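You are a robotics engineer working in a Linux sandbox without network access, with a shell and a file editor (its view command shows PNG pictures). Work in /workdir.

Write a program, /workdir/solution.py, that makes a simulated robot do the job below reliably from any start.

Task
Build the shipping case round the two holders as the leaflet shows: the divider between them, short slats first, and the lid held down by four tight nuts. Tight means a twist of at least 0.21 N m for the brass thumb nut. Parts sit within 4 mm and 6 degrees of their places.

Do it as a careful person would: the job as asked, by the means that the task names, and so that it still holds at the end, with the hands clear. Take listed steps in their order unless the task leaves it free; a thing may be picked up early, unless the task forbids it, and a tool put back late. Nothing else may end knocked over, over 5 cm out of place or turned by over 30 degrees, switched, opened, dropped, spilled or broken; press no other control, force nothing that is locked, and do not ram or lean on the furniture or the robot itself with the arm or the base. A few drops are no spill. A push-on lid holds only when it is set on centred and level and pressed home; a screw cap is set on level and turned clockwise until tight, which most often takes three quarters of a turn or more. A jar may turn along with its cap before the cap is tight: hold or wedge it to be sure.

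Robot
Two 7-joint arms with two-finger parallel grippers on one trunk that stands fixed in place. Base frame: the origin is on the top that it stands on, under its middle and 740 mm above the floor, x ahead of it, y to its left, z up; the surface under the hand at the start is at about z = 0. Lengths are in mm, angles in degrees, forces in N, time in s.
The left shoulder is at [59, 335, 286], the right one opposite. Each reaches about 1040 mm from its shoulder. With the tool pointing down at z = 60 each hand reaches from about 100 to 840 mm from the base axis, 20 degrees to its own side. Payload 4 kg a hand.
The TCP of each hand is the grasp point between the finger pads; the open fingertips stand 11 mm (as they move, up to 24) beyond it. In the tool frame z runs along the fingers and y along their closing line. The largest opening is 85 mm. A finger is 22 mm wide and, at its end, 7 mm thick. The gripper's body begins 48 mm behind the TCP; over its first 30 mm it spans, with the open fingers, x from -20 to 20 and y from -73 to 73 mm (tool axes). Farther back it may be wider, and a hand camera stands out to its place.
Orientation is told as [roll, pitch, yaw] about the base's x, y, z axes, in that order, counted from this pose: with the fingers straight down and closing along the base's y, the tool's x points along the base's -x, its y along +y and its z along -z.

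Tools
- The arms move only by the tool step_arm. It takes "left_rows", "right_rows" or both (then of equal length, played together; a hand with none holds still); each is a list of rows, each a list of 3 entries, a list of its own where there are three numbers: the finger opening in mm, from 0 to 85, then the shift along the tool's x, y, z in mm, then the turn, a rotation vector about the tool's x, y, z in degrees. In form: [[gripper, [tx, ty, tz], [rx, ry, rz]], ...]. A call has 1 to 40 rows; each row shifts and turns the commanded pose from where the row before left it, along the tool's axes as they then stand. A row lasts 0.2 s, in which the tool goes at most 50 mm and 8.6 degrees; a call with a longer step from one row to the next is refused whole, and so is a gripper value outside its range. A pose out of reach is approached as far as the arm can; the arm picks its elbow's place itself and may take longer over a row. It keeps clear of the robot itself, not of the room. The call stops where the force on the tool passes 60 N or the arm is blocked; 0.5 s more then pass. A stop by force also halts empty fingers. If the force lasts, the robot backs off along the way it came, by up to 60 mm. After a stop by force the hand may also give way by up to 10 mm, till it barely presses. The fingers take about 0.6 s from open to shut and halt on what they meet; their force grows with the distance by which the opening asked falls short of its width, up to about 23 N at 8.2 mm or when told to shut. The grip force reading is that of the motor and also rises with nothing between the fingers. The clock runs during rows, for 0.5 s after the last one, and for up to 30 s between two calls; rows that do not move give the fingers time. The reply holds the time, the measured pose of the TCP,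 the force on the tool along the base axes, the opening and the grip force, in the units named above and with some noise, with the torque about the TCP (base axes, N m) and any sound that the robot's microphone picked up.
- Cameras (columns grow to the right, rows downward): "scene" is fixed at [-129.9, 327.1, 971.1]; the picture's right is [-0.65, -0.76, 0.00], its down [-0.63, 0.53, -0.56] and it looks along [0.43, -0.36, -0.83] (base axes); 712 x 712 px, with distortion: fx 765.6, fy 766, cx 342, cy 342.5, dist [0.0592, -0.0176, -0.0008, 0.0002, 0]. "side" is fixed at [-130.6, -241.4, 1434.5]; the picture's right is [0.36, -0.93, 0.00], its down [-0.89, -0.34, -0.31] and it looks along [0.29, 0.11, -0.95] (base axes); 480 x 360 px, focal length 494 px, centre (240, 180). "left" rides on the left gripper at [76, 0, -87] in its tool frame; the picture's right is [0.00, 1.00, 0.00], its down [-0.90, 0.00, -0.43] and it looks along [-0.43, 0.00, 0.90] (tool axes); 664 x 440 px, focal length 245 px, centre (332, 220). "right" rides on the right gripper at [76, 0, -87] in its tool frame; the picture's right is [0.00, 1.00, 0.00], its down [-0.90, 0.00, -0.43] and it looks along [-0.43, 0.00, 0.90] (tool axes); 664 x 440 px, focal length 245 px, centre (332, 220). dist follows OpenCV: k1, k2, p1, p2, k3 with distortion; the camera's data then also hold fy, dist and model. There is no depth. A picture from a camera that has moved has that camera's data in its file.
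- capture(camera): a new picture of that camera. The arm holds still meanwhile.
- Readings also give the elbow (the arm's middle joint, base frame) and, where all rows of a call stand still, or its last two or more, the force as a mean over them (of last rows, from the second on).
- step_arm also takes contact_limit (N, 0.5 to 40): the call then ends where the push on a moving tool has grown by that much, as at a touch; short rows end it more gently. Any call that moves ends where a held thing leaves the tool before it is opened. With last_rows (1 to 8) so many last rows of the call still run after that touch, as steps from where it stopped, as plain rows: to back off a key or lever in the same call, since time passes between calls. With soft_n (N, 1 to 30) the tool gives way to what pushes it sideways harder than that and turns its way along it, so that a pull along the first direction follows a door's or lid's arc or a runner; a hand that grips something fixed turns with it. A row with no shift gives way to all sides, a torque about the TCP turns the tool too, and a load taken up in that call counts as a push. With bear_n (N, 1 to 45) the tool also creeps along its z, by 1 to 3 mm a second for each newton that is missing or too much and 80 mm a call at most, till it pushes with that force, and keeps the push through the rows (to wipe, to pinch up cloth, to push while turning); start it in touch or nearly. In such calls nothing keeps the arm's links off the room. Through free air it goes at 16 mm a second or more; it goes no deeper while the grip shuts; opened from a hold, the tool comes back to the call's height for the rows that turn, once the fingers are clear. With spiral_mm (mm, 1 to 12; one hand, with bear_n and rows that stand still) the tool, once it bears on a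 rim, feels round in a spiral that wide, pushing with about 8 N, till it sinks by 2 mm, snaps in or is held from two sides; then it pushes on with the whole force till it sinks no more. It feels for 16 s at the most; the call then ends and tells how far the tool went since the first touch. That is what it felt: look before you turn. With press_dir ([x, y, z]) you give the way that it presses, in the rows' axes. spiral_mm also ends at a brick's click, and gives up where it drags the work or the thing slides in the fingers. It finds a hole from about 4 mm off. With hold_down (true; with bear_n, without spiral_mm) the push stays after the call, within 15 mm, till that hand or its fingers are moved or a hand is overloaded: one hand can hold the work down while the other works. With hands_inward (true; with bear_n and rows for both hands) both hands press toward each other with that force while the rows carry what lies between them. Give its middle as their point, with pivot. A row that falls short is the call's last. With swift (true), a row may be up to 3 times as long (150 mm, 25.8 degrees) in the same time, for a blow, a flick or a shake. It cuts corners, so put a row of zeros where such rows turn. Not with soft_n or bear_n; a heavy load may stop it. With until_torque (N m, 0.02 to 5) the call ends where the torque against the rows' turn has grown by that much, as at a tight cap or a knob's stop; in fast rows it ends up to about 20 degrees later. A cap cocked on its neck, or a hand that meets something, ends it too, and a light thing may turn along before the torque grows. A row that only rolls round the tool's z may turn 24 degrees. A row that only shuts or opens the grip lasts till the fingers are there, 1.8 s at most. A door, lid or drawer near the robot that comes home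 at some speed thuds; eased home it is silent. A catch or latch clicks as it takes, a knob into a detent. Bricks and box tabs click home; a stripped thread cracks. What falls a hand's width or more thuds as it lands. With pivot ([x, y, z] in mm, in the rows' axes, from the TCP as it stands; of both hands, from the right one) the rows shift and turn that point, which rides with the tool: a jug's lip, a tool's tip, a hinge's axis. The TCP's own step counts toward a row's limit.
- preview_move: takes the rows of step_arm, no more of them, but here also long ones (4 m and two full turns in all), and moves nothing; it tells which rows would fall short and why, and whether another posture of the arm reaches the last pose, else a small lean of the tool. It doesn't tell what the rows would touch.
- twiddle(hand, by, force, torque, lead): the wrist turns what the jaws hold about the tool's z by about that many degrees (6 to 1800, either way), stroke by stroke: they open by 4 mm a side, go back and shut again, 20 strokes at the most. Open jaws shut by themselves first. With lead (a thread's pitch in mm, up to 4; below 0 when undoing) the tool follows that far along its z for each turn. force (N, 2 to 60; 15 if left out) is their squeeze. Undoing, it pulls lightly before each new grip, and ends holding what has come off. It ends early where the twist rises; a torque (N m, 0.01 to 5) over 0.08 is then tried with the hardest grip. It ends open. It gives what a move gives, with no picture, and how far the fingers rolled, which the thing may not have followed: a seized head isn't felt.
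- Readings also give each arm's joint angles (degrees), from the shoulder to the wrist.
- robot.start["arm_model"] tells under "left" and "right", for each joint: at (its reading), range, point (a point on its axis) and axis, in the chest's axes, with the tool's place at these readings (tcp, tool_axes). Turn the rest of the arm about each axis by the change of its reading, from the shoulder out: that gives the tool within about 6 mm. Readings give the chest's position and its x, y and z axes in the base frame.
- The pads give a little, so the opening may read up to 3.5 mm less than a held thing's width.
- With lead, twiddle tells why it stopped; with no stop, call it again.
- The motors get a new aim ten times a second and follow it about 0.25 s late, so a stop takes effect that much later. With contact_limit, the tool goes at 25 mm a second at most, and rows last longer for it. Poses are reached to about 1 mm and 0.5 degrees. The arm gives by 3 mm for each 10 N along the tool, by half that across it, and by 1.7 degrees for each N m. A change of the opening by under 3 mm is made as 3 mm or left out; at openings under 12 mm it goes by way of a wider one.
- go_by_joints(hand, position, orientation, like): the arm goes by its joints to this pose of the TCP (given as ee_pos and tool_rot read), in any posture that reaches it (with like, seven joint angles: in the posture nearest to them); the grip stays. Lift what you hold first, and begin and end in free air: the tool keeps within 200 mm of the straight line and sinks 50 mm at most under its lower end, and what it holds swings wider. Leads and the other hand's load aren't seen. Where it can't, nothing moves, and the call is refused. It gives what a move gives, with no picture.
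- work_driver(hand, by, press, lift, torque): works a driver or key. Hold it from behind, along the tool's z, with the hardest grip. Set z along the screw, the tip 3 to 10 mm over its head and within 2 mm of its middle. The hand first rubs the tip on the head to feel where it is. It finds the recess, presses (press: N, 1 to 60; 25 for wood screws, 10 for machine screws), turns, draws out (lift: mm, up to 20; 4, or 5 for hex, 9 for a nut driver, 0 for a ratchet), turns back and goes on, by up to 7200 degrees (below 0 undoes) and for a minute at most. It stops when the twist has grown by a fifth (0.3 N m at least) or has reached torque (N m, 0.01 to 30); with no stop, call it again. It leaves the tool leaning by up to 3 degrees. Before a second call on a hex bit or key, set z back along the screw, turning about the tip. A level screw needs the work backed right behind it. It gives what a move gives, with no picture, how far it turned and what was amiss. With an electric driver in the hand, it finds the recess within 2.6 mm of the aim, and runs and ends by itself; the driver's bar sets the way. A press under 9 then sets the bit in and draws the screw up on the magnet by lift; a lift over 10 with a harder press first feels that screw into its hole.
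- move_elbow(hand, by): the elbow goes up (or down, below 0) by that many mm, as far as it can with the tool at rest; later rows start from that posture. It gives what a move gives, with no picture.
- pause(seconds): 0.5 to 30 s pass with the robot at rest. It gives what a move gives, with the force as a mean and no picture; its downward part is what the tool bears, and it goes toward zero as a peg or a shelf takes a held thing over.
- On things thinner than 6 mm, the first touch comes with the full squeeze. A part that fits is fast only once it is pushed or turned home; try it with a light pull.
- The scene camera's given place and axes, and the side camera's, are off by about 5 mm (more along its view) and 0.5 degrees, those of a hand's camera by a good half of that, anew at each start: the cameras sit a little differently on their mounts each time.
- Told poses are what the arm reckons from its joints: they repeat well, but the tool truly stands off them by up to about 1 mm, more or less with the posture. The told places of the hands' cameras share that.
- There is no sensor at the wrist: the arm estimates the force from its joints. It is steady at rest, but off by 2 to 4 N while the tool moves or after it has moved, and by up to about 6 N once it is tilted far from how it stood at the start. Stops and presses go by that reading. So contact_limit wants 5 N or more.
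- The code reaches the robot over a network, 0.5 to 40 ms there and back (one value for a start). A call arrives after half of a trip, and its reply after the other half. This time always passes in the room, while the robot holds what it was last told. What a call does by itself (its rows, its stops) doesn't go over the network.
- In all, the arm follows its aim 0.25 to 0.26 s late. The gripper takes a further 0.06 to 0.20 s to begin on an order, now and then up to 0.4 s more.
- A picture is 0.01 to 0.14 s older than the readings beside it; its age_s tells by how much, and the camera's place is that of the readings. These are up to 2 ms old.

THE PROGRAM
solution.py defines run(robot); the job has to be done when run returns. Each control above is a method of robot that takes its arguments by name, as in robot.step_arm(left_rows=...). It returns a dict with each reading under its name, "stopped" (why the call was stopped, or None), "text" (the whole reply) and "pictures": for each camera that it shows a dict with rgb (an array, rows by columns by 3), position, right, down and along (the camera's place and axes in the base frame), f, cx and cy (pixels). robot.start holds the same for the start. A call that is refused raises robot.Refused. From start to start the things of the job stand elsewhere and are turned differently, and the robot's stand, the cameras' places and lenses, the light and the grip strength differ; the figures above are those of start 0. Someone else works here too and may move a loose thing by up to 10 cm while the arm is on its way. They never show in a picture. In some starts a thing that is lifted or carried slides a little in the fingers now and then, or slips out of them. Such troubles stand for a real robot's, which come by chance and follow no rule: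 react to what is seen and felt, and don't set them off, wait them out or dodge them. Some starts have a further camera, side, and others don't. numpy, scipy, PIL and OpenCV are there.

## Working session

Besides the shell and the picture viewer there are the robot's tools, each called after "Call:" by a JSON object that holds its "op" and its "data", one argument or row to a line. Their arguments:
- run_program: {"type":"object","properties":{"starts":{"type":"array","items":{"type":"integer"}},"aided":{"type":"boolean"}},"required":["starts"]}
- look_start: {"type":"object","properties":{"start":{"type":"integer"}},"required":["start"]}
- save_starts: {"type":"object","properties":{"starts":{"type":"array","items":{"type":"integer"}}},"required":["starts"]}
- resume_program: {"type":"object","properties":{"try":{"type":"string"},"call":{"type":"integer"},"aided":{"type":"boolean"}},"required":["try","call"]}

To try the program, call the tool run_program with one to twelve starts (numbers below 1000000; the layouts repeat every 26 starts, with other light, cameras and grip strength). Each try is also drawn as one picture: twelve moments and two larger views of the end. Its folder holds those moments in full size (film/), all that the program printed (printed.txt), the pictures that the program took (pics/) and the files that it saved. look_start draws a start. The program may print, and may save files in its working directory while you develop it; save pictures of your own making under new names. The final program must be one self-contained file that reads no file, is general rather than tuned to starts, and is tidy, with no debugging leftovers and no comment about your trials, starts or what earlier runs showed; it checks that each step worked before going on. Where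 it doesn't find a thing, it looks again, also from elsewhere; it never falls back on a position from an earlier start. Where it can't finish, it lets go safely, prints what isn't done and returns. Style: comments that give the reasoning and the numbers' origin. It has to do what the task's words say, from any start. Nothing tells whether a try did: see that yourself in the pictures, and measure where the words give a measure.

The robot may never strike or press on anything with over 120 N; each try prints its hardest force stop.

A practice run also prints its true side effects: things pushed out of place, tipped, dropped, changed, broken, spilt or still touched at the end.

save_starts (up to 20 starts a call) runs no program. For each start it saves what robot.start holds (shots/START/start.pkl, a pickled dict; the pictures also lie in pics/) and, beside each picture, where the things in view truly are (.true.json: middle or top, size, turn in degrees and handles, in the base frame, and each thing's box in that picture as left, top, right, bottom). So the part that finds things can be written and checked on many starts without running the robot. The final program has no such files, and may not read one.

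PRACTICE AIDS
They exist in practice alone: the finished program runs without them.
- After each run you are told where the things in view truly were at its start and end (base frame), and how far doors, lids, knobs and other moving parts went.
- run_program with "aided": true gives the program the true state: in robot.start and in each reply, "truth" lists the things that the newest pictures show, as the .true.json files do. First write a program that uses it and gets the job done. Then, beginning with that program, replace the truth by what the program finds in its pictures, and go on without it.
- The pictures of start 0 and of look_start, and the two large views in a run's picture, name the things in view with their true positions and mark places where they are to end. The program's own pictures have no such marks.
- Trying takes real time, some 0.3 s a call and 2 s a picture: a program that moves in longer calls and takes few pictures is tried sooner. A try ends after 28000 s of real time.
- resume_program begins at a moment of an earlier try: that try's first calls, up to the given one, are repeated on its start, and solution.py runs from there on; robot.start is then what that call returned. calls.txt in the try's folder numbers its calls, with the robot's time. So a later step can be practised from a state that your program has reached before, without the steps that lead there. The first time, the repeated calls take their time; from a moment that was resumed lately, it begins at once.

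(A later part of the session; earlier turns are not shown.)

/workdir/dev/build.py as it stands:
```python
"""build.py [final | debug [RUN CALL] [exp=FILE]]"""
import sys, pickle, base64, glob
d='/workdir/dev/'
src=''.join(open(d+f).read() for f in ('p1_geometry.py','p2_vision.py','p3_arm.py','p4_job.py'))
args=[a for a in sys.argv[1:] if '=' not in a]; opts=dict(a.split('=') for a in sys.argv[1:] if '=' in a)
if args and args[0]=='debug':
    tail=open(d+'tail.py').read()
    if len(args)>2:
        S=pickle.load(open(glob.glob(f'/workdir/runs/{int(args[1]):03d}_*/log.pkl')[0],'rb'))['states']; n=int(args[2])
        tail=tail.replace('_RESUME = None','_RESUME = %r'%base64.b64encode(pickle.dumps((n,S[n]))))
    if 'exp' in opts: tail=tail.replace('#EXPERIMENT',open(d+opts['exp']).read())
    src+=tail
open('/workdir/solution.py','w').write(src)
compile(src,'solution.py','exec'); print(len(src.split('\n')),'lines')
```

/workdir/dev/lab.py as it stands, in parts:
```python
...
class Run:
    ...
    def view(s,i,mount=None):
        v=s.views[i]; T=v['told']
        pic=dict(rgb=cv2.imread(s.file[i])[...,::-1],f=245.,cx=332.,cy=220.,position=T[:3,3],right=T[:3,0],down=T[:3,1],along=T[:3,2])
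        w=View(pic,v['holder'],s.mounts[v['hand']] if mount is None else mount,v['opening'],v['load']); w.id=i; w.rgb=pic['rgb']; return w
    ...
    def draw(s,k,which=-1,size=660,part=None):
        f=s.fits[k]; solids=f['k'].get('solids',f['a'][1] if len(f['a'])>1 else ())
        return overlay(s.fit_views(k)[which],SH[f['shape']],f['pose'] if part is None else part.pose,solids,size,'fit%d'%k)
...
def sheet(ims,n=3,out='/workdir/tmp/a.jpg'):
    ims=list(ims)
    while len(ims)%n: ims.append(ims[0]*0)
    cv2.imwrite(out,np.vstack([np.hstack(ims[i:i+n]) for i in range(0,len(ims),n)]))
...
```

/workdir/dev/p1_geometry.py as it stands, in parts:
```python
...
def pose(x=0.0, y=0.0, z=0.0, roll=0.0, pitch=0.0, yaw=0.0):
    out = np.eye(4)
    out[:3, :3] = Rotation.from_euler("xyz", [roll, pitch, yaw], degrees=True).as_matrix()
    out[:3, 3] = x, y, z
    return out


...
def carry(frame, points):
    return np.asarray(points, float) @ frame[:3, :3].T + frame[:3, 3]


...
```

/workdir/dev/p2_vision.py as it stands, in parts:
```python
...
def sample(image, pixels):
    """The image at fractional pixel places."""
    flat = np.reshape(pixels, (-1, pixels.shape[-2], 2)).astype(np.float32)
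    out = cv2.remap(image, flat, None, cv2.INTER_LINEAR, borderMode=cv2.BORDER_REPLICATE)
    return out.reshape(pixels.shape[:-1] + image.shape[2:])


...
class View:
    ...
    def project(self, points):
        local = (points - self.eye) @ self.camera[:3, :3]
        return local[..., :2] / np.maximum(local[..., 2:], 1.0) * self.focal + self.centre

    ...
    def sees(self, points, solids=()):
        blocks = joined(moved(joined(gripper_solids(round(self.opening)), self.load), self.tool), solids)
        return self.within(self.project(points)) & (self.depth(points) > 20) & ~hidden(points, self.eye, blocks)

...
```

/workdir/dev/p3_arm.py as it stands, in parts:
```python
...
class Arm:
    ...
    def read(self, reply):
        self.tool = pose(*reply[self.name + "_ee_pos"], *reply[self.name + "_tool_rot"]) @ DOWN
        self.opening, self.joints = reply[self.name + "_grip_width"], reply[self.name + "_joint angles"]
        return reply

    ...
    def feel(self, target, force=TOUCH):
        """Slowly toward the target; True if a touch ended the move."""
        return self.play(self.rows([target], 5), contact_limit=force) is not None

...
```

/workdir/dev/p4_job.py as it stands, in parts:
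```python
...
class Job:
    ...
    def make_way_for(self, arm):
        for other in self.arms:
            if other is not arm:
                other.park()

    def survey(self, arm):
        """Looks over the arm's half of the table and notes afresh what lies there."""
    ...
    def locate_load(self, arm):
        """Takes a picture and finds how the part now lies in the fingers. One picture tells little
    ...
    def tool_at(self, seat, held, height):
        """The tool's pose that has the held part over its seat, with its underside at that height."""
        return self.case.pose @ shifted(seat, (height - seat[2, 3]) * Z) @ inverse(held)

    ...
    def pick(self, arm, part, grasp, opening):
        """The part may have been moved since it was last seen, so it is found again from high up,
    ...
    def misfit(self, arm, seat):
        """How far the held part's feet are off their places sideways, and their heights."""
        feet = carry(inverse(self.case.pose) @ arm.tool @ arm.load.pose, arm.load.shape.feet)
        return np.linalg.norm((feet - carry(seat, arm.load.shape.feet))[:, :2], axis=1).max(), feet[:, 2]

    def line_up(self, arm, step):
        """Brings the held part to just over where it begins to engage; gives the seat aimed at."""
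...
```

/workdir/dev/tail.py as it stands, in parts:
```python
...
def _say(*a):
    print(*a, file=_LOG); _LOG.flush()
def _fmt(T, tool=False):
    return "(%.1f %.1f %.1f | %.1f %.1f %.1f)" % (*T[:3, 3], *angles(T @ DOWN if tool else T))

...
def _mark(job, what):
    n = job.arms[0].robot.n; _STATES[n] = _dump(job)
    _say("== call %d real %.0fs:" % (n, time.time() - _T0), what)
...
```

```bash
cd /workdir && cat dev/lab.py dev/e1.py && ls runs && python3 dev/build.py debug
```

```text
"""offline helpers: R=Run(8); R.view(id), R.show([fit numbers])"""
import pickle,glob,json,sys,time
exec(''.join(open('/workdir/dev/'+f).read() for f in ('p1_geometry.py','p2_vision.py','p3_arm.py','p4_job.py')))
np.set_printoptions(suppress=True,precision=2,linewidth=200)
SH={s.name:s for s in list(globals().values()) if isinstance(s,Shape)}
def fmt(T): return "(%.1f %.1f %.1f | %.1f %.1f %.1f)" % (*T[:3, 3], *angles(T))
class Run:
    def __init__(s,n):
        s.dir=glob.glob(f'/workdir/runs/{n:03d}_*')[0]; d=pickle.load(open(s.dir+'/log.pkl','rb'))
        s.fits,s.states=d['fits'],d['states']; s.views={v['id']:v for v in d['views']}
        s.mounts={}
        for v in d['views']: s.mounts[v['hand']]=v['mount']
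        s.files=sorted(glob.glob(s.dir+'/pics/*.png'),key=lambda f:int(f.split('/')[-1].split('_')[0]))
        s.files=[f for f in s.files if not f.split('/')[-1].startswith('000')][-len(s.views):]
        s.file=dict(zip(sorted(s.views),s.files))
    def view(s,i,mount=None):
        v=s.views[i]; T=v['told']
        pic=dict(rgb=cv2.imread(s.file[i])[...,::-1],f=245.,cx=332.,cy=220.,position=T[:3,3],right=T[:3,0],down=T[:3,1],along=T[:3,2])
        w=View(pic,v['holder'],s.mounts[v['hand']] if mount is None else mount,v['opening'],v['load']); w.id=i; w.rgb=pic['rgb']; return w
    def fit_views(s,k):
        f=s.fits[k]; return [s.view(i).in_hand() if f['in_hand'] else s.view(i) for i in f['views']]
    def refit(s,k,**kw):
        f=s.fits[k]; return fit(SH[f['shape']],f['guess'],s.fit_views(k),*f['a'],**{**f['k'],**kw})
    def draw(s,k,which=-1,size=660,part=None):
        f=s.fits[k]; solids=f['k'].get('solids',f['a'][1] if len(f['a'])>1 else ())
        return overlay(s.fit_views(k)[which],SH[f['shape']],f['pose'] if part is None else part.pose,solids,size,'fit%d'%k)
def overlay(v,shape,T,solids=(),size=660,tag=''):
    rows=usable_edges(v,shape.edges,T,solids)
    if not len(rows): return cv2.resize(v.rgb[...,::-1],(size,size))
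    _,px,n=trace(v,rows,T); off,st=find_steps(v,px,n,1.5)
    c=(px.min(0)+px.max(0))/2; h=max((px.max(0)-px.min(0)).max()/2+15,40); z=size/2/h
    M=np.array([[z,0,size/2-z*c[0]],[0,z,size/2-z*c[1]]]); im=cv2.warpAffine(np.ascontiguousarray(v.rgb[...,::-1]),M,(size,size),flags=cv2.INTER_CUBIC)
    for p,o,t in zip(px,off,st):
        q=M@np.r_[p,1]; cv2.circle(im,tuple(int(a*16) for a in q),24,(0,255,0) if t>5 and abs(o)<.7 else (0,0,255) if t>5 else (255,0,0),-1,cv2.LINE_AA,4)
    cv2.putText(im,'%s v%d'%(tag,v.id),(5,20),0,.6,(0,255,255),2); return im
def sheet(ims,n=3,out='/workdir/tmp/a.jpg'):
    ims=list(ims)
    while len(ims)%n: ims.append(ims[0]*0)
    cv2.imwrite(out,np.vstack([np.hstack(ims[i:i+n]) for i in range(0,len(ims),n)]))
if __name__=='__main__':
    R=Run(int(sys.argv[1]))
    if sys.argv[2]=='v':
        ims=[]
        for i in map(int,sys.argv[3:]):
            im=cv2.imread(R.file[i]); cv2.putText(im,str(i),(5,25),0,.8,(0,0,255),2); ims.append(im)
        sheet(ims,min(3,len(ims)) if len(ims)!=4 else 2)
    else: sheet([R.draw(*map(int,k.split(':'))) for k in sys.argv[2:]],min(3,len(sys.argv)-2))
def experiment(job):
    r=job.arms[0]; job.arms[1].park()
    for x,y,z,p,yaw in [(230,-450,260,27,0),(230,-450,260,27,30),(230,-450,260,27,45),(230,-450,260,27,60),(230,-450,260,27,75),(230,-450,260,27,20)]:
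        try: r.move(pose(x,y,z,0,p,yaw)@DOWN)
        except Trouble: pass
        _say('strain',r.strain(r.tool),r.coordinates(r.tool)[5]-r.middle_yaw(r.tool))
    out=r.robot.preview_move(right_rows=r.rows([pose(200,-330,50,0,0,0)@DOWN],200)); _say({k:v for k,v in out.items() if k!='text'})
    for arm in job.arms: job.survey(arm)
    for k in range(7): job.do_step(job.steps[0])
003_start0
004_start0
005_start0
006_start0
007_start0
008_start0
1164 lines
```

View /workdir/start0/pics/000_scene.png

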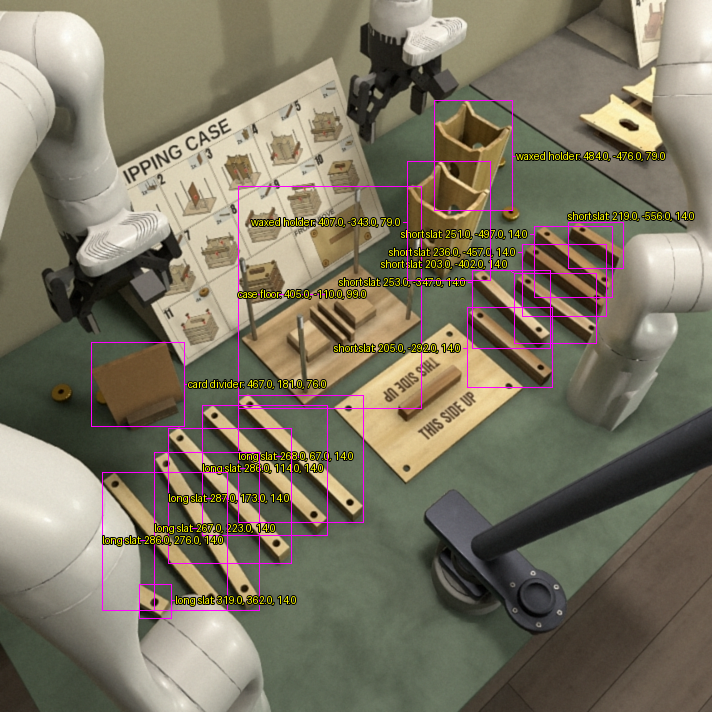

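Call:
{"op": "run_program", "data": {
  "starts": [0]
}}

```text
start 0: the program ran to its end; ended at 470 s after 379 calls; force stops 0; side effects: none; picture: runs/009_start0/film.png
truly, at the start (base frame, mm): case floor middle [405.0, -110.0, 99.0], turned -90.0 degrees; short slat middle [205.0, -292.0, 14.0], turned -1.0 degrees; short slat middle [253.0, -347.0, 14.0], turned -5.0 degrees; long slat middle [268.0, 67.0, 14.0], turned 3.0 degrees; long slat middle [286.0, 114.0, 14.0], turned 4.0 degrees; short slat middle [203.0, -402.0, 14.0], turned 2.0 degrees; short slat middle [236.0, -457.0, 14.0], turned 0.0 degrees; long slat middle [287.0, 173.0, 14.0], turned 3.0 degrees; long slat middle [267.0, 223.0, 14.0], turned -5.0 degrees; short slat middle [251.0, -497.0, 14.0], turned -3.0 degrees; short slat middle [219.0, -556.0, 14.0], turned 4.0 degrees; long slat middle [286.0, 276.0, 14.0], turned 3.0 degrees; long slat middle [319.0, 362.0, 14.0], turned 21.0 degrees; waxed holder middle [407.0, -343.0, 79.0], turned -84.0 degrees; waxed holder middle [484.0, -476.0, 79.0], turned -85.0 degrees; card divider middle [467.0, 181.0, 76.0], turned -104.0 degrees
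truly, at the end (base frame, mm): case floor middle [405.0, -110.0, 99.0], turned -90.0 degrees; short slat middle [406.0, -212.0, 26.0], turned 0.0 degrees; short slat middle [406.0, -6.0, 26.0], turned 0.0 degrees; long slat middle [343.0, -109.0, 161.0], turned 90.0 degrees; long slat middle [468.0, -109.0, 161.0], turned 90.0 degrees; short slat middle [405.0, -7.0, 80.0], turned 179.0 degrees; short slat middle [406.0, -6.0, 134.0], turned 0.0 degrees; long slat middle [342.0, -109.0, 107.0], turned 90.0 degrees; long slat middle [467.0, -111.0, 107.0], turned 90.0 degrees; short slat middle [405.0, -214.0, 134.0], turned 0.0 degrees; short slat middle [406.0, -213.0, 80.0], turned 0.0 degrees; long slat middle [344.0, -109.0, 53.0], turned 90.0 degrees; long slat middle [468.0, -109.0, 53.0], turned 90.0 degrees; waxed holder middle [405.0, -64.0, 91.0], turned -90.0 degrees; waxed holder middle [406.0, -157.0, 91.0], turned -90.0 degrees; card divider middle [406.0, -110.0, 82.0], turned 0.0 degrees
end: real 636 s, robot 470 s, 379 calls, 4 steps left
```

View /workdir/runs/009_start0/film.png

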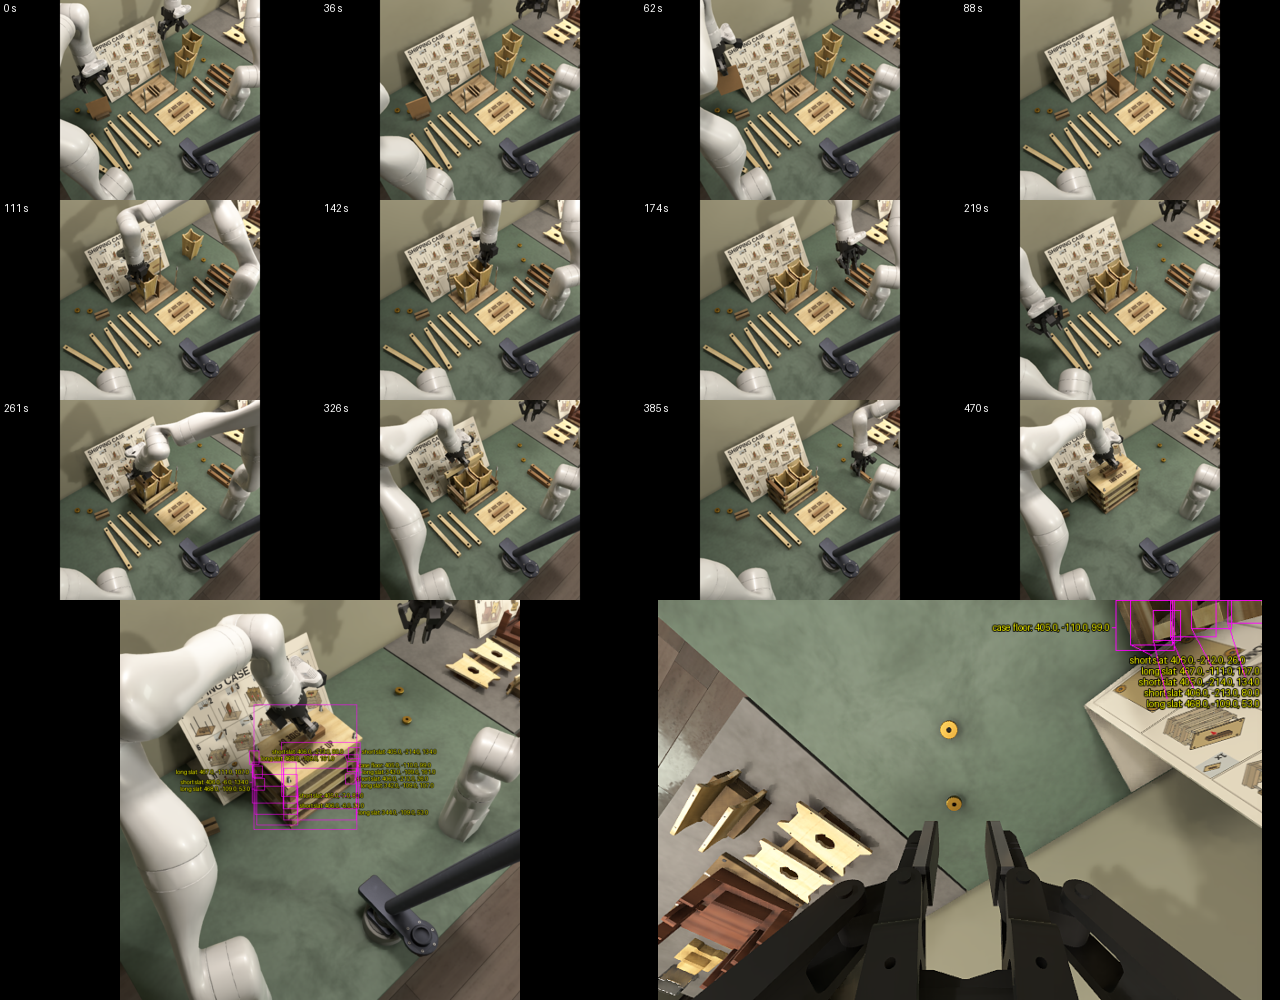

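```bash
cd /workdir && grep -n "==\|!!\|SLID\|go_by" runs/009_start0/log.txt | cut -c1-200 | head -70; tail -32 runs/009_start0/log.txt | cut -c1-260
```

```text
1:== call 0 real 0s: survey, 20 steps left, next divider
16:== call 13 real 27s: survey, 20 steps left, next divider
30:== call 26 real 63s: do_step, 20 steps left, next divider
40:== call 34 real 81s: insert, 20 steps left, next divider
66:== call 50 real 117s: do_step, 19 steps left, next holder
77:== call 59 real 134s: insert, 19 steps left, next holder
101:== call 74 real 162s: do_step, 18 steps left, next holder
112:== call 83 real 174s: insert, 18 steps left, next holder
134:== call 97 real 201s: do_step, 17 steps left, next short slat
144:== call 105 real 217s: insert, 17 steps left, next short slat
163:== call 117 real 233s: do_step, 16 steps left, next short slat
173:== call 125 real 245s: insert, 16 steps left, next short slat
194:== call 138 real 259s: do_step, 15 steps left, next long slat
206:== call 148 real 272s: insert, 15 steps left, next long slat
225:== call 160 real 288s: do_step, 14 steps left, next long slat
236:== call 169 real 299s: insert, 14 steps left, next long slat
239:   SLID to (-5.6 -0.1 30.4 | 180.0 18.9 179.9) s0.96
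256:== call 181 real 314s: do_step, 13 steps left, next short slat
268:== call 191 real 328s: insert, 13 steps left, next short slat
291:== call 205 real 351s: do_step, 12 steps left, next short slat
302:== call 214 real 365s: insert, 12 steps left, next short slat
321:== call 226 real 380s: do_step, 11 steps left, next long slat
324:#229 t305 go_by_joints right {'position': [420.0, -500.0, 350.0], 'orientation': [-3.1805546814635168e-15, -1.2722218725854067e-14, -39.99999999999999], 'like': [-50, 35, -65, 95, 25, 80, 129.5246
336:== call 239 real 401s: insert, 11 steps left, next long slat
339:   SLID to (-5.5 -0.1 31.2 | 180.0 -19.4 0.1) s1.00
356:== call 251 real 418s: do_step, 10 steps left, next long slat
367:== call 260 real 432s: insert, 10 steps left, next long slat
386:== call 272 real 453s: do_step, 9 steps left, next short slat
397:== call 281 real 470s: insert, 9 steps left, next short slat
416:== call 293 real 486s: do_step, 8 steps left, next short slat
426:== call 301 real 503s: insert, 8 steps left, next short slat
447:== call 314 real 524s: do_step, 7 steps left, next long slat
459:== call 324 real 539s: insert, 7 steps left, next long slat
478:== call 336 real 561s: do_step, 6 steps left, next long slat
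488:== call 344 real 574s: insert, 6 steps left, next long slat
509:== call 357 real 597s: do_step, 5 steps left, next lid
519:== call 365 real 607s: insert, 5 steps left, next lid
539:== call 379 real 636s: end
   fit200 long slat  [357] (342.6 -109.0 145.6 | 0.1 0.0 90.1) moved [0.1, 0.7, -0.3, -0.0, 0.1, 0.1] s0.95
== call 357 real 597s: do_step, 5 steps left, next lid
#358 t451 step_arm left {'left_rows': 4} [219.8, -136.5, 243.6] [0.1, 19.9, 89.8] F [-0.8, 0.0, 0.7] M [0.0, -0.06, 0.03] w 38.1 q [37, 21, -39, 102, 10, 43, 12]  
   fit201 lid  [359] (220.2 -140.2 -1.4 | -0.0 -0.0 89.7) moved [0.9, -0.2, -0.8, 0.0, 0.1, -0.0] s1.00
#360 t452 step_arm left {'left_rows': 5} [219.9, -136.1, 78.6] [0.2, 20.1, 89.7] F [-0.6, -0.1, 0.1] M [-0.01, -0.05, 0.0] w 38.1 q [49, 36, -23, 115, 22, 14, 4]  
   fit202 lid  [361] (220.0 -139.9 -0.6 | -0.0 0.0 89.7) moved [0.4, 0.2, 0.8, -0.0, 0.1, 0.0] s0.91
   fit203 lid  [359, 361] (220.0 -140.0 -0.9 | -0.0 0.2 89.7) moved [-0.1, -0.0, -0.3, 0.0, 0.1, 0.0] s0.96
#362 t455 step_arm left {'left_rows': 10, 'contact_limit': 8} [219.8, -135.0, 36.3] [0.1, 20.0, 89.7] F [-0.3, -0.3, -1.1] M [-0.11, -0.01, 0.01] w 38.1 q [53, 41, -17, 116, 24, 7, 2]  
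   fit204 lid  [363, 361] (220.1 -140.0 -0.6 | -0.1 0.2 89.7) moved [-0.0, -0.1, 0.3, -0.1, 0.0, 0.0] s0.94
#364 t456 step_arm left {'left_rows': 1} [219.7, -135.0, 36.4] [0.1, 20.0, 89.6] F [-0.3, -0.7, -0.9] M [0.15, -0.19, 0.02] w 19.8 q [53, 41, -17, 116, 24, 7, 2]  
#365 t458 step_arm left {'left_rows': 7} [219.0, -133.7, 255.1] [-0.1, 20.1, 89.7] F [-0.6, -1.6, -1.5] M [0.22, -0.07, -0.11] w 19.8 q [36, 20, -40, 101, 9, 44, 13]  
== call 365 real 607s: insert, 5 steps left, next lid
   fit205 lid hand [366] (-8.2 -0.0 36.2 | 179.9 19.9 -180.0) moved [0.3, -0.0, 0.2, -0.1, -0.1, -0.0] s1.00
   fit206 lid hand [366] (-8.1 -0.0 36.2 | 179.9 20.0 -180.0) moved [0.3, -0.0, 0.2, -0.1, -0.2, -0.0] s1.00
#367 t460 step_arm left {'left_rows': 4} [305.9, -54.9, 267.4] [0.2, 19.9, 89.7] F [-1.2, -0.1, -3.1] M [-0.14, -0.15, -0.02] w 19.8 q [14, 18, -44, 102, 1, 48, 35]  
#369 t461 step_arm left {'left_rows': 6} [506.2, -4.0, 322.3] [0.2, 19.8, 90.1] F [-1.0, -1.0, -2.6] M [0.01, -0.17, -0.09] w 19.8 q [6, 32, -39, 70, 4, 71, 51]  
   fit207 case  [368, 370] (404.8 -109.1 -1.3 | 0.1 0.1 0.0) moved [-0.1, -0.2, 0.0, -0.0, -0.0, 0.1] s0.69
#371 t463 step_arm left {'left_rows': 5} [404.8, -106.0, 252.8] [0.2, 19.7, 90.2] F [-0.4, 0.2, -1.1] M [0.06, 0.02, -0.03] w 19.8 q [20, 32, -38, 85, 8, 54, 35]  
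   fit208 lid hand [372] (-8.3 -0.0 36.1 | 179.9 20.0 -180.0) moved [0.2, 0.0, 0.0, 0.0, -0.1, 0.0] s0.91
   fit209 lid hand [372] (-8.3 -0.0 36.0 | 179.9 20.1 -180.0) moved [0.2, 0.0, 0.1, 0.0, -0.1, -0.0] s0.91
   fit210 case  [368, 370, 372] (404.9 -109.1 -1.3 | 0.1 0.1 0.0) moved [0.0, -0.0, 0.0, -0.0, -0.0, 0.0] s0.69
#373 t464 step_arm left {'left_rows': 3, 'contact_limit': 8} [405.2, -104.9, 243.0] [0.3, 19.8, 90.2] F [-2.0, -0.6, -1.6] M [0.08, -0.19, 0.09] w 19.8 q [20, 32, -38, 86, 8, 52, 35]  
#374 t465 step_arm left {'left_rows': 1, 'contact_limit': 8} [405.4, -104.8, 240.3] [0.7, 20.1, 90.3] F [-1.7, 0.4, -2.5] M [-0.11, -0.17, 0.0] w 19.8 q [20, 32, -38, 86, 8, 52, 35]  
   misfit 0.31 [205.5 204.6 204.9 204. ]
#375 t467 step_arm left {'left_rows': 8, 'contact_limit': 8} [405.3, -105.7, 210.2] [0.0, 20.1, 90.1] F [-1.4, -0.7, 4.6] M [0.25, 0.12, 0.1] w 19.8 q [20, 34, -37, 90, 10, 47, 35]  
   fit211 lid hand [376] (-8.4 0.0 35.9 | 179.9 20.0 179.9) moved [0.2, 0.0, 0.2, 0.1, 0.0, 0.1] s0.82
   fit212 lid hand [376] (-8.4 0.0 35.9 | 179.9 20.0 179.9) moved [0.2, 0.0, 0.2, 0.1, 0.0, 0.1] s0.82
   misfit 0.95 [175.  175.4 174.3 174.7]
#377 t468 step_arm left {'left_rows': 1} [405.2, -105.6, 210.4] [-0.1, 20.1, 90.1] F [-0.3, -1.2, -0.2] M [0.12, 0.03, 0.12] w 26.2 q [20, 34, -37, 90, 10, 47, 35]  
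#378 t470 step_arm left {'left_rows': 1} [405.1, -106.3, 240.0] [-0.1, 20.0, 90.1] F [-0.5, -0.3, -0.6] M [0.02, -0.01, -0.11] w 26.2 q [20, 32, -38, 86, 8, 51, 35]  
   fit213 lid  [379] (405.5 -110.9 173.3 | 0.1 0.1 90.1) moved [-1.6, -0.3, 0.6, -0.0, 0.2, 0.1] s0.86
== call 379 real 636s: end
```

```bash
cd /workdir && ls tmp | head -50; python3 dev/lab.py 9 v 15 17 19 21 23 25
```

```text
a.jpg
a.png
b.jpg
b.png
c1.py
h1.py
m0.jpg
m1.jpg
m2.jpg
palm.pyTraceback (most recent call last):
  File "/workdir/dev/lab.py", line 45, in <module>
    im=cv2.imread(R.file[i]); cv2.putText(im,str(i),(5,25),0,.8,(0,0,255),2); ims.append(im)
                  ~~~~~~^^^
KeyError: 15
```

View /workdir/tmp/a.jpg

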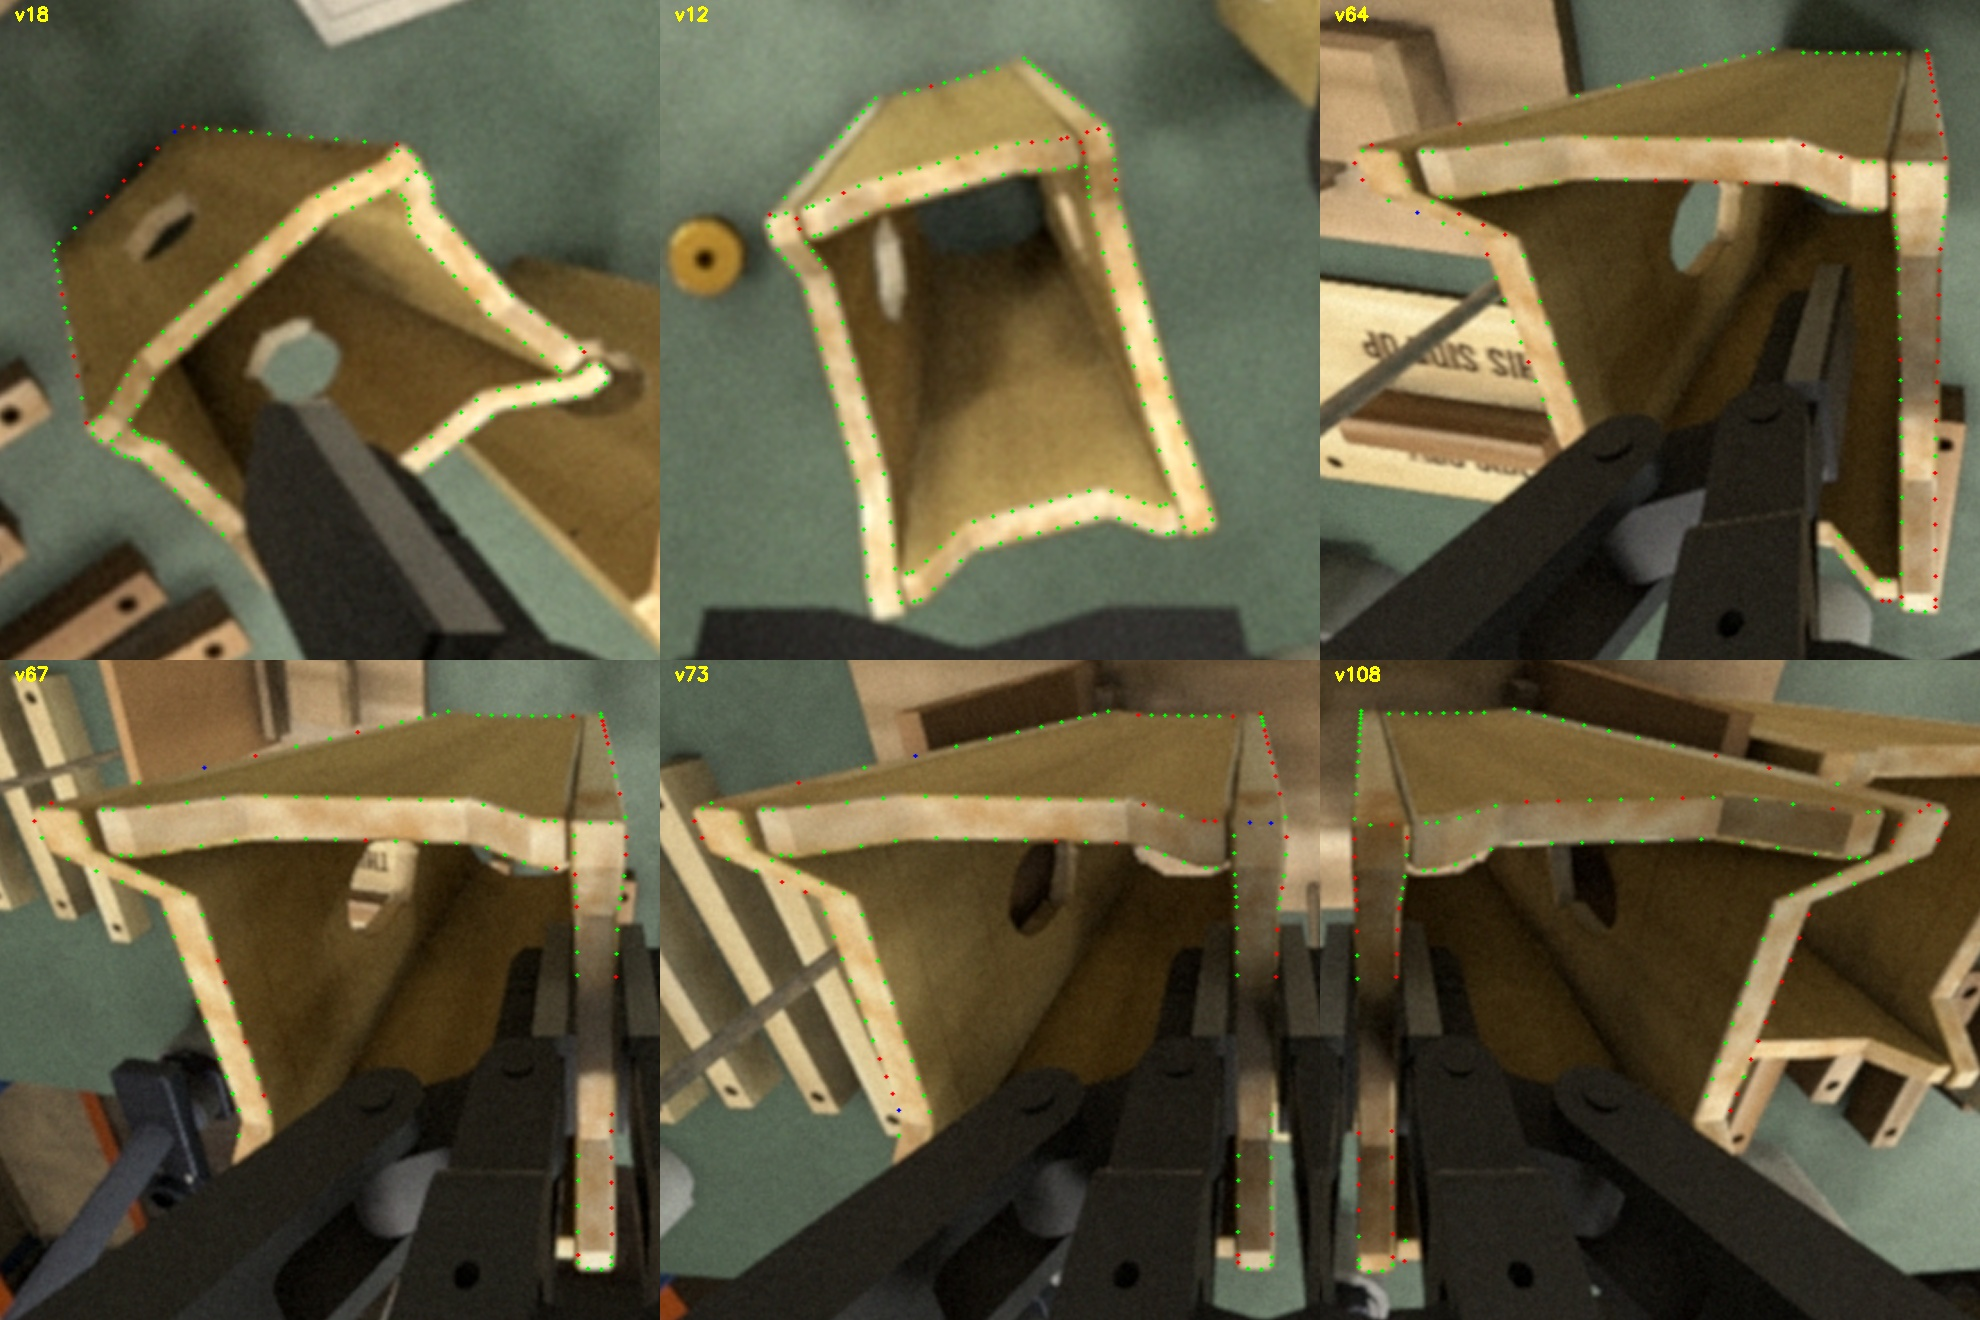

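```bash
cd /workdir && ls runs/009_start0/film | head -20; python3 - <<'E'
exec(open('dev/lab.py').read().split("if __name__")[0])
R=Run(9)
best=[]
c=np.array([405+97+75,-110,130.])
for i in R.views:
    v=R.view(i)
    if R.views[i]['load'] is not None and len(R.views[i]['load']): continue
    P=carry(pose(502,-110,pitch=30),[(0,y,z) for y in np.linspace(-215,215,9) for z in np.linspace(10,300,7)])
    s=v.sees(P).mean()
    best.append((s,i))
best.sort(reverse=True); print(best[:6])
ims=[]
for s,i in best[:2]:
    v=R.view(i)
    ys,zs=np.arange(240,-240,-.5),np.arange(330,-10,-.5)
    G=carry(pose(502,-110,pitch=30),np.stack(np.broadcast_arrays(0,ys[None,:],zs[:,None]),-1).reshape(-1,3)).reshape(len(zs),len(ys),3)
    ims.append(sample(np.ascontiguousarray(v.rgb[...,::-1]),v.project(G)))
sheet(ims,2)
E
```

```text
00_0s.png
01_36s.png
02_62s.png
03_88s.png
04_111s.png
05_142s.png
06_174s.png
07_219s.png
08_261s.png
09_326s.png
10_385s.png
11_470s.png
[(np.float64(0.5714285714285714), 13), (np.float64(0.5555555555555556), 205), (np.float64(0.5396825396825397), 26), (np.float64(0.49206349206349204), 336), (np.float64(0.49206349206349204), 251), (np.float64(0.47619047619047616), 160)]
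```

View /workdir/tmp/a.jpg

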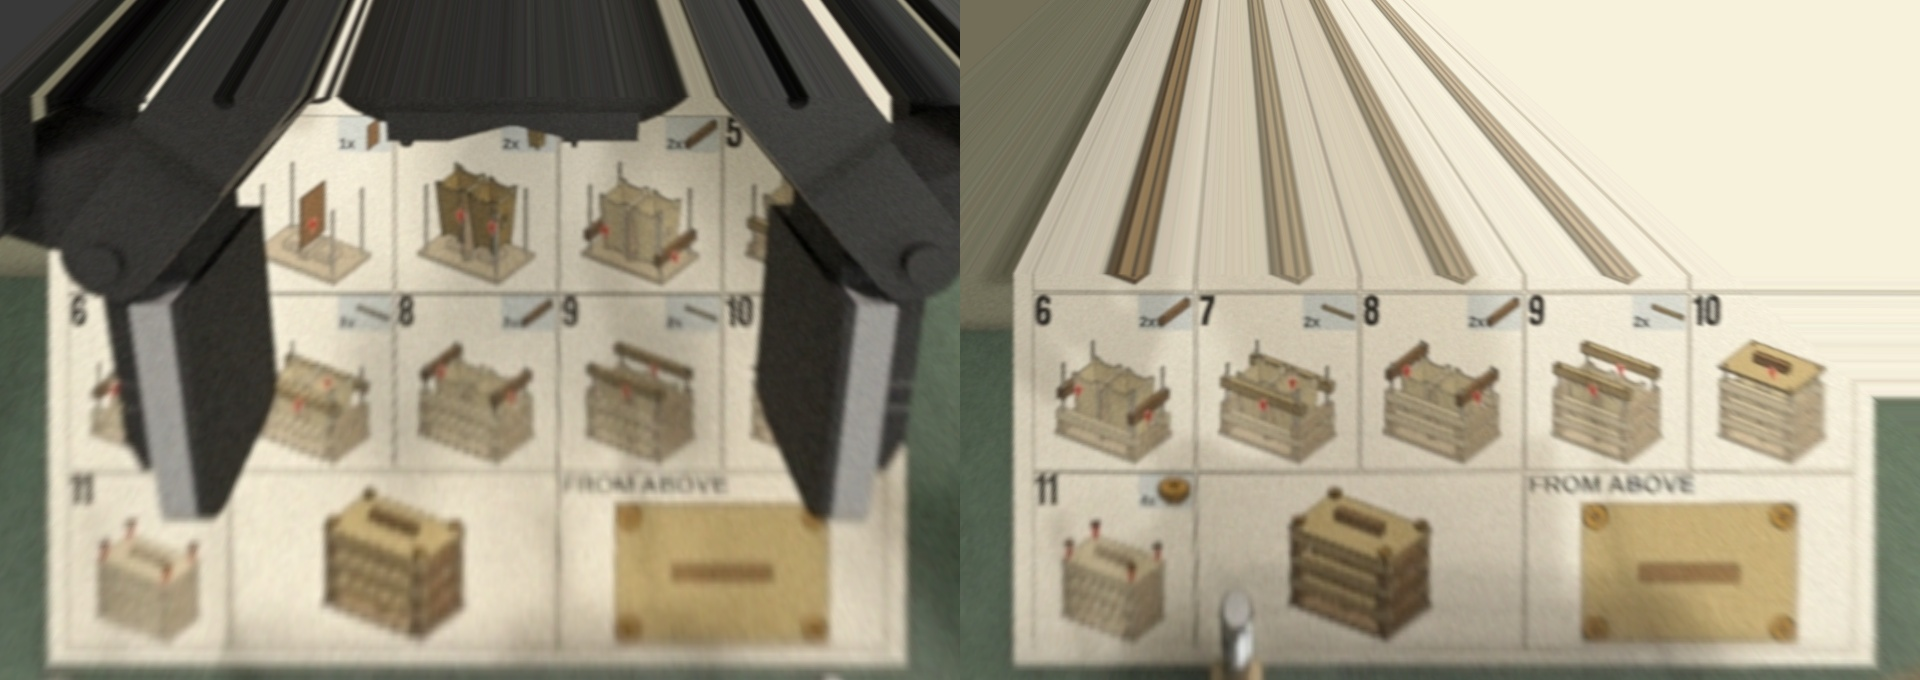

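```bash
cd /workdir && cat > dev/e2.py <<'E'
def experiment(job):
    for arm in job.arms[::-1]: job.survey(arm)
    step=job.steps[0]
    plan=job.plan(step); arm=plan[0]
    _say('plan',arm.name,_fmt(plan[1].pose),_fmt(plan[2],True),plan[3])
    job.make_way_for(arm); job.pick(*plan)
    _mark(job,'picked')
    seat=job.line_up(arm,step)
    job.locate_load(arm)
    _mark(job,'lined')
    arm.feel(job.tool_at(seat,arm.load.pose,step.entry-8),6)
    job.locate_load(arm); job.misfit(arm,seat)
    _mark(job,'down')
    job.robot_=None
    out=arm.robot.pause(seconds=0.5); _say(out['text'])
E
python3 dev/build.py debug 9 379 exp=e2.py
```

```text
1179 lines
```

Call:
{"op": "resume_program", "data": {
  "try": "runs/009_start0",
  "call": 379
}}

```text
start 0: the program ran to its end; ended at 526 s after 44 calls; force stops 0; side effects: cr nut3 is still touched; picture: runs/010_start0/film.png
truly, at the start (base frame, mm): case floor middle [405.0, -110.0, 99.0], turned -90.0 degrees; short slat middle [205.0, -292.0, 14.0], turned -1.0 degrees; short slat middle [253.0, -347.0, 14.0], turned -5.0 degrees; long slat middle [268.0, 67.0, 14.0], turned 3.0 degrees; long slat middle [286.0, 114.0, 14.0], turned 4.0 degrees; short slat middle [203.0, -402.0, 14.0], turned 2.0 degrees; short slat middle [236.0, -457.0, 14.0], turned 0.0 degrees; long slat middle [287.0, 173.0, 14.0], turned 3.0 degrees; long slat middle [267.0, 223.0, 14.0], turned -5.0 degrees; short slat middle [251.0, -497.0, 14.0], turned -3.0 degrees; short slat middle [219.0, -556.0, 14.0], turned 4.0 degrees; long slat middle [286.0, 276.0, 14.0], turned 3.0 degrees; long slat middle [319.0, 362.0, 14.0], turned 21.0 degrees; waxed holder middle [407.0, -343.0, 79.0], turned -84.0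 degrees; waxed holder middle [484.0, -476.0, 79.0], turned -85.0 degrees; card divider middle [467.0, 181.0, 76.0], turned -104.0 degrees
truly, at the end (base frame, mm): case floor middle [405.0, -110.0, 99.0], turned -90.0 degrees; short slat middle [406.0, -212.0, 26.0], turned 0.0 degrees; short slat middle [406.0, -6.0, 26.0], turned 0.0 degrees; long slat middle [343.0, -109.0, 161.0], turned 90.0 degrees; long slat middle [468.0, -109.0, 161.0], turned 90.0 degrees; short slat middle [405.0, -7.0, 80.0], turned 179.0 degrees; short slat middle [406.0, -6.0, 134.0], turned 0.0 degrees; long slat middle [342.0, -109.0, 107.0], turned 90.0 degrees; long slat middle [467.0, -111.0, 107.0], turned 90.0 degrees; short slat middle [405.0, -214.0, 134.0], turned 0.0 degrees; short slat middle [406.0, -213.0, 80.0], turned 0.0 degrees; long slat middle [344.0, -109.0, 53.0], turned 90.0 degrees; long slat middle [468.0, -109.0, 53.0], turned 90.0 degrees; waxed holder middle [405.0, -64.0, 91.0], turned -90.0 degrees; waxed holder middle [406.0, -157.0, 91.0], turned -90.0 degrees; card divider middle [406.0, -110.0, 82.0], turned 0.0 degrees
end: real 774 s, robot 526 s, 423 calls, 4 steps left
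```

```bash
cd /workdir && grep -v "^#3[89]\|^#40[0-3]" runs/010_start0/log.txt | cut -c1-300
```

```text
== call 379 real 672s: survey, 4 steps left, next nut
   detect nut 0.8s (572.8 264.2 -0.0 | 0.0 -0.0 0.0)s0.94 (527.3 217.9 -0.0 | 0.0 -0.0 -0.0)s0.92
== call 391 real 696s: survey, 4 steps left, next nut
   detect nut 0.6s (393.0 -502.6 0.2 | -0.0 0.0 0.0)s1.00 (497.9 -581.2 0.4 | -0.1 -0.0 -0.0)s0.92
plan right (393.0 -502.6 0.2 | -0.0 0.0 0.0) (-0.0 0.0 26.5 | 0.0 -0.0 -80.0) 46
#405 t509 step_arm right {'right_rows': 12} [392.8, -502.8, 226.8] [0.1, 0.2, -80.1] F [-0.4, -1.3, 3.1] M [0.32, -0.17, -0.08] w 46.4 q [-62, 20, -44, 105, 15, 62, 112]  
   fit0 nut  [406] (392.6 -502.8 0.3 | -0.0 0.0 0.0) moved [-0.4, -0.2, 0.1, -0.0, -0.0, 0.0] s1.00
#407 t511 step_arm right {'right_rows': 5} [393.0, -503.3, 68.7] [0.1, 0.3, -80.1] F [-0.4, -0.5, 2.5] M [0.03, -0.12, -0.06] w 46.4 q [-50, 35, -32, 118, 31, 36, 98]  
   fit1 nut  [408] (392.7 -502.6 0.7 | -0.0 0.0 0.0) moved [0.1, 0.2, 0.4, -0.0, -0.0, 0.0] s1.00
   fit2 nut  [406, 408] (392.7 -502.7 0.8 | -0.1 0.0 0.0) moved [-0.0, -0.0, 0.0, -0.0, -0.0, 0.0] s1.00
#409 t514 step_arm right {'right_rows': 10, 'contact_limit': 8} [392.8, -501.8, 27.5] [-0.1, 0.0, -79.8] F [0.3, -0.9, 2.4] M [0.23, -0.09, 0.06] w 46.4 q [-46, 40, -26, 119, 36, 29, 93]  
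   fit3 nut  [410, 408] (392.6 -502.6 0.9 | -0.0 0.0 0.0) moved [-0.1, 0.1, 0.2, 0.0, 0.0, 0.0] s0.97
#411 t515 step_arm right {'right_rows': 1} [392.7, -501.8, 27.5] [-0.1, 0.0, -79.8] F [0.2, -0.9, 2.5] M [0.23, -0.08, 0.06] w 25.9 q [-46, 40, -26, 119, 36, 29, 93]  
#412 t517 step_arm right {'right_rows': 7} [393.1, -500.7, 243.6] [-0.1, -0.2, -79.8] F [-0.4, -0.7, 1.1] M [0.19, -0.14, -0.08] w 25.9 q [-61, 18, -44, 103, 14, 64, 113]  
== call 412 real 739s: picked
   fit4 nut hand [413] (-0.7 0.1 26.7 | 180.0 -0.0 100.0) moved [0.1, 0.1, -0.2, -0.0, 0.0, -0.0] s0.88
   fit5 nut hand [413] (-0.7 -0.0 26.8 | 179.9 -0.7 100.0) moved [-0.1, 0.1, -0.2, -0.0, 0.7, 0.0] s0.86
#414 t520 step_arm right {'right_rows': 11} [416.6, -61.0, 256.3] [0.1, -0.1, -79.8] F [0.3, -1.6, 3.4] M [0.14, -0.01, 0.01] w 25.9 q [6, 29, -49, 88, 22, 73, 43]  
   fit6 case  [415] (405.7 -109.8 -1.3 | 0.1 0.1 -0.3) moved [0.8, -0.7, -0.0, 0.0, 0.0, -0.4] s0.78
#416 t522 step_arm right {'right_rows': 5} [467.4, -213.2, 241.5] [-0.2, 0.2, -80.2] F [0.0, -0.2, 2.7] M [-0.01, 0.0, -0.04] w 25.9 q [-17, 27, -48, 94, 21, 69, 64]  
   fit7 nut hand [417] (-0.8 0.1 26.8 | 180.0 -0.0 100.0) moved [0.1, -0.1, -0.0, 0.0, 0.0, -0.0] s0.81
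   fit8 nut hand [417] (-0.8 0.0 26.8 | 179.9 -0.4 100.0) moved [-0.0, -0.1, -0.0, -0.0, 0.4, 0.0] s0.81
   fit9 case  [415, 417] (407.2 -109.8 -1.3 | 0.1 0.1 -0.7) moved [1.5, 0.0, 0.0, -0.0, -0.0, -0.3] s0.61
#418 t523 step_arm right {'right_rows': 3, 'contact_limit': 8} [467.7, -212.5, 233.3] [-0.2, 0.2, -80.7] F [-0.3, -1.7, 3.1] M [0.25, -0.12, 0.08] w 25.9 q [-17, 27, -48, 95, 21, 67, 63]  
#419 t524 step_arm right {'right_rows': 1, 'contact_limit': 8} [468.4, -213.1, 229.8] [-0.2, 0.2, -80.7] F [-0.2, -1.0, 2.9] M [0.14, -0.1, 0.04] w 25.9 q [-16, 28, -48, 95, 21, 67, 63]  
   misfit 0.20 [204.6]
   fit10 nut hand [420] (-0.8 0.1 26.8 | 180.0 -0.0 100.0) moved [-0.0, -0.1, -0.1, 0.0, 0.0, -0.0] s0.81
   fit11 nut hand [420] (-0.9 0.1 26.9 | 180.0 -0.3 100.0) moved [-0.0, -0.1, -0.1, 0.0, 0.3, -0.0] s0.81
== call 420 real 757s: lined
#421 t525 step_arm right {'right_rows': 4, 'contact_limit': 6} [468.6, -213.2, 225.2] [-0.2, 0.3, -80.8] F [0.1, -0.7, 3.6] M [0.12, 0.03, 0.03] w 25.9 q [-16, 28, -47, 96, 22, 66, 63] stopped in row 4 (right hand): the force on the tool changed by as much as was asked; the commanded pose now lies o
   fit12 nut hand [422] (-0.9 0.1 26.9 | 180.0 -0.0 100.0) moved [-0.0, -0.0, -0.0, -0.0, 0.0, -0.0] s0.86
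   fit13 nut hand [422] (-0.9 0.0 26.9 | 180.0 -0.4 100.0) moved [-0.1, -0.1, -0.1, -0.0, 0.4, 0.0] s0.83
   misfit 0.38 [199.8]
== call 422 real 765s: down
#423 t526 pause right {'seconds': 0.5} [468.3, -213.1, 225.0] [-0.2, 0.2, -80.7] F [0.2, -0.5, 3.4] M [0.14, 0.01, 0.01] w 25.9 q [-16, 28, -47, 96, 22, 66, 63]  
time: 526.5
left_ee_pos: [419.4, 500.2, 299.4]
left_tool_rot: [-0.3, 0.0, 39.8]
left_ft_force: [-1.1, -1.2, -0.5]
left_mean force: [-0.95, -1.24, -0.51]
left_moment: [0.12, -0.29, -0.14]
left_grip_width: 84.8
left_gripper_force: 0.1
left_joint angles: [-64.6, 20.8, -54.1, 91.6, 16.9, 76.3, 148.5]
left_elbow: [115.0, 464.1, 681.0]
right_ee_pos: [468.3, -213.1, 225.0]
right_tool_rot: [-0.2, 0.2, -80.7]
right_ft_force: [0.2, -0.5, 3.4]
right_mean force: [0.24, -0.57, 3.47]
right_moment: [0.14, 0.01, 0.01]
right_grip_width: 25.9
right_gripper_force: 23.3
right_joint angles: [-16.3, 27.8, -47.2, 95.9, 21.7, 66.1, 62.7]
right_elbow: [243.0, -391.0, 660.1]
chest position: [-0.0, -0.1, 285.9]
chest axes: [[1.0, 0.0, 0.0], [0.0, 1.0, 0.0], [0.0, 0.0, 1.0]]
== call 423 real 774s: end
```

```bash
cd /workdir && python3 - <<'E'
exec(open('dev/lab.py').read().split("if __name__")[0])
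R=Run(10)
def big(i,c,h):
    im=cv2.imread(R.file[i]); x,y=c; return cv2.resize(im[y-h:y+h,x-h:x+h],(660,660),interpolation=cv2.INTER_CUBIC)
sheet([R.draw(9,0),R.draw(9,1),R.draw(12),big(408,(332,170),70),big(420,(332,170),80),big(422,(332,170),80)])
E
```

```text
(no output)
```

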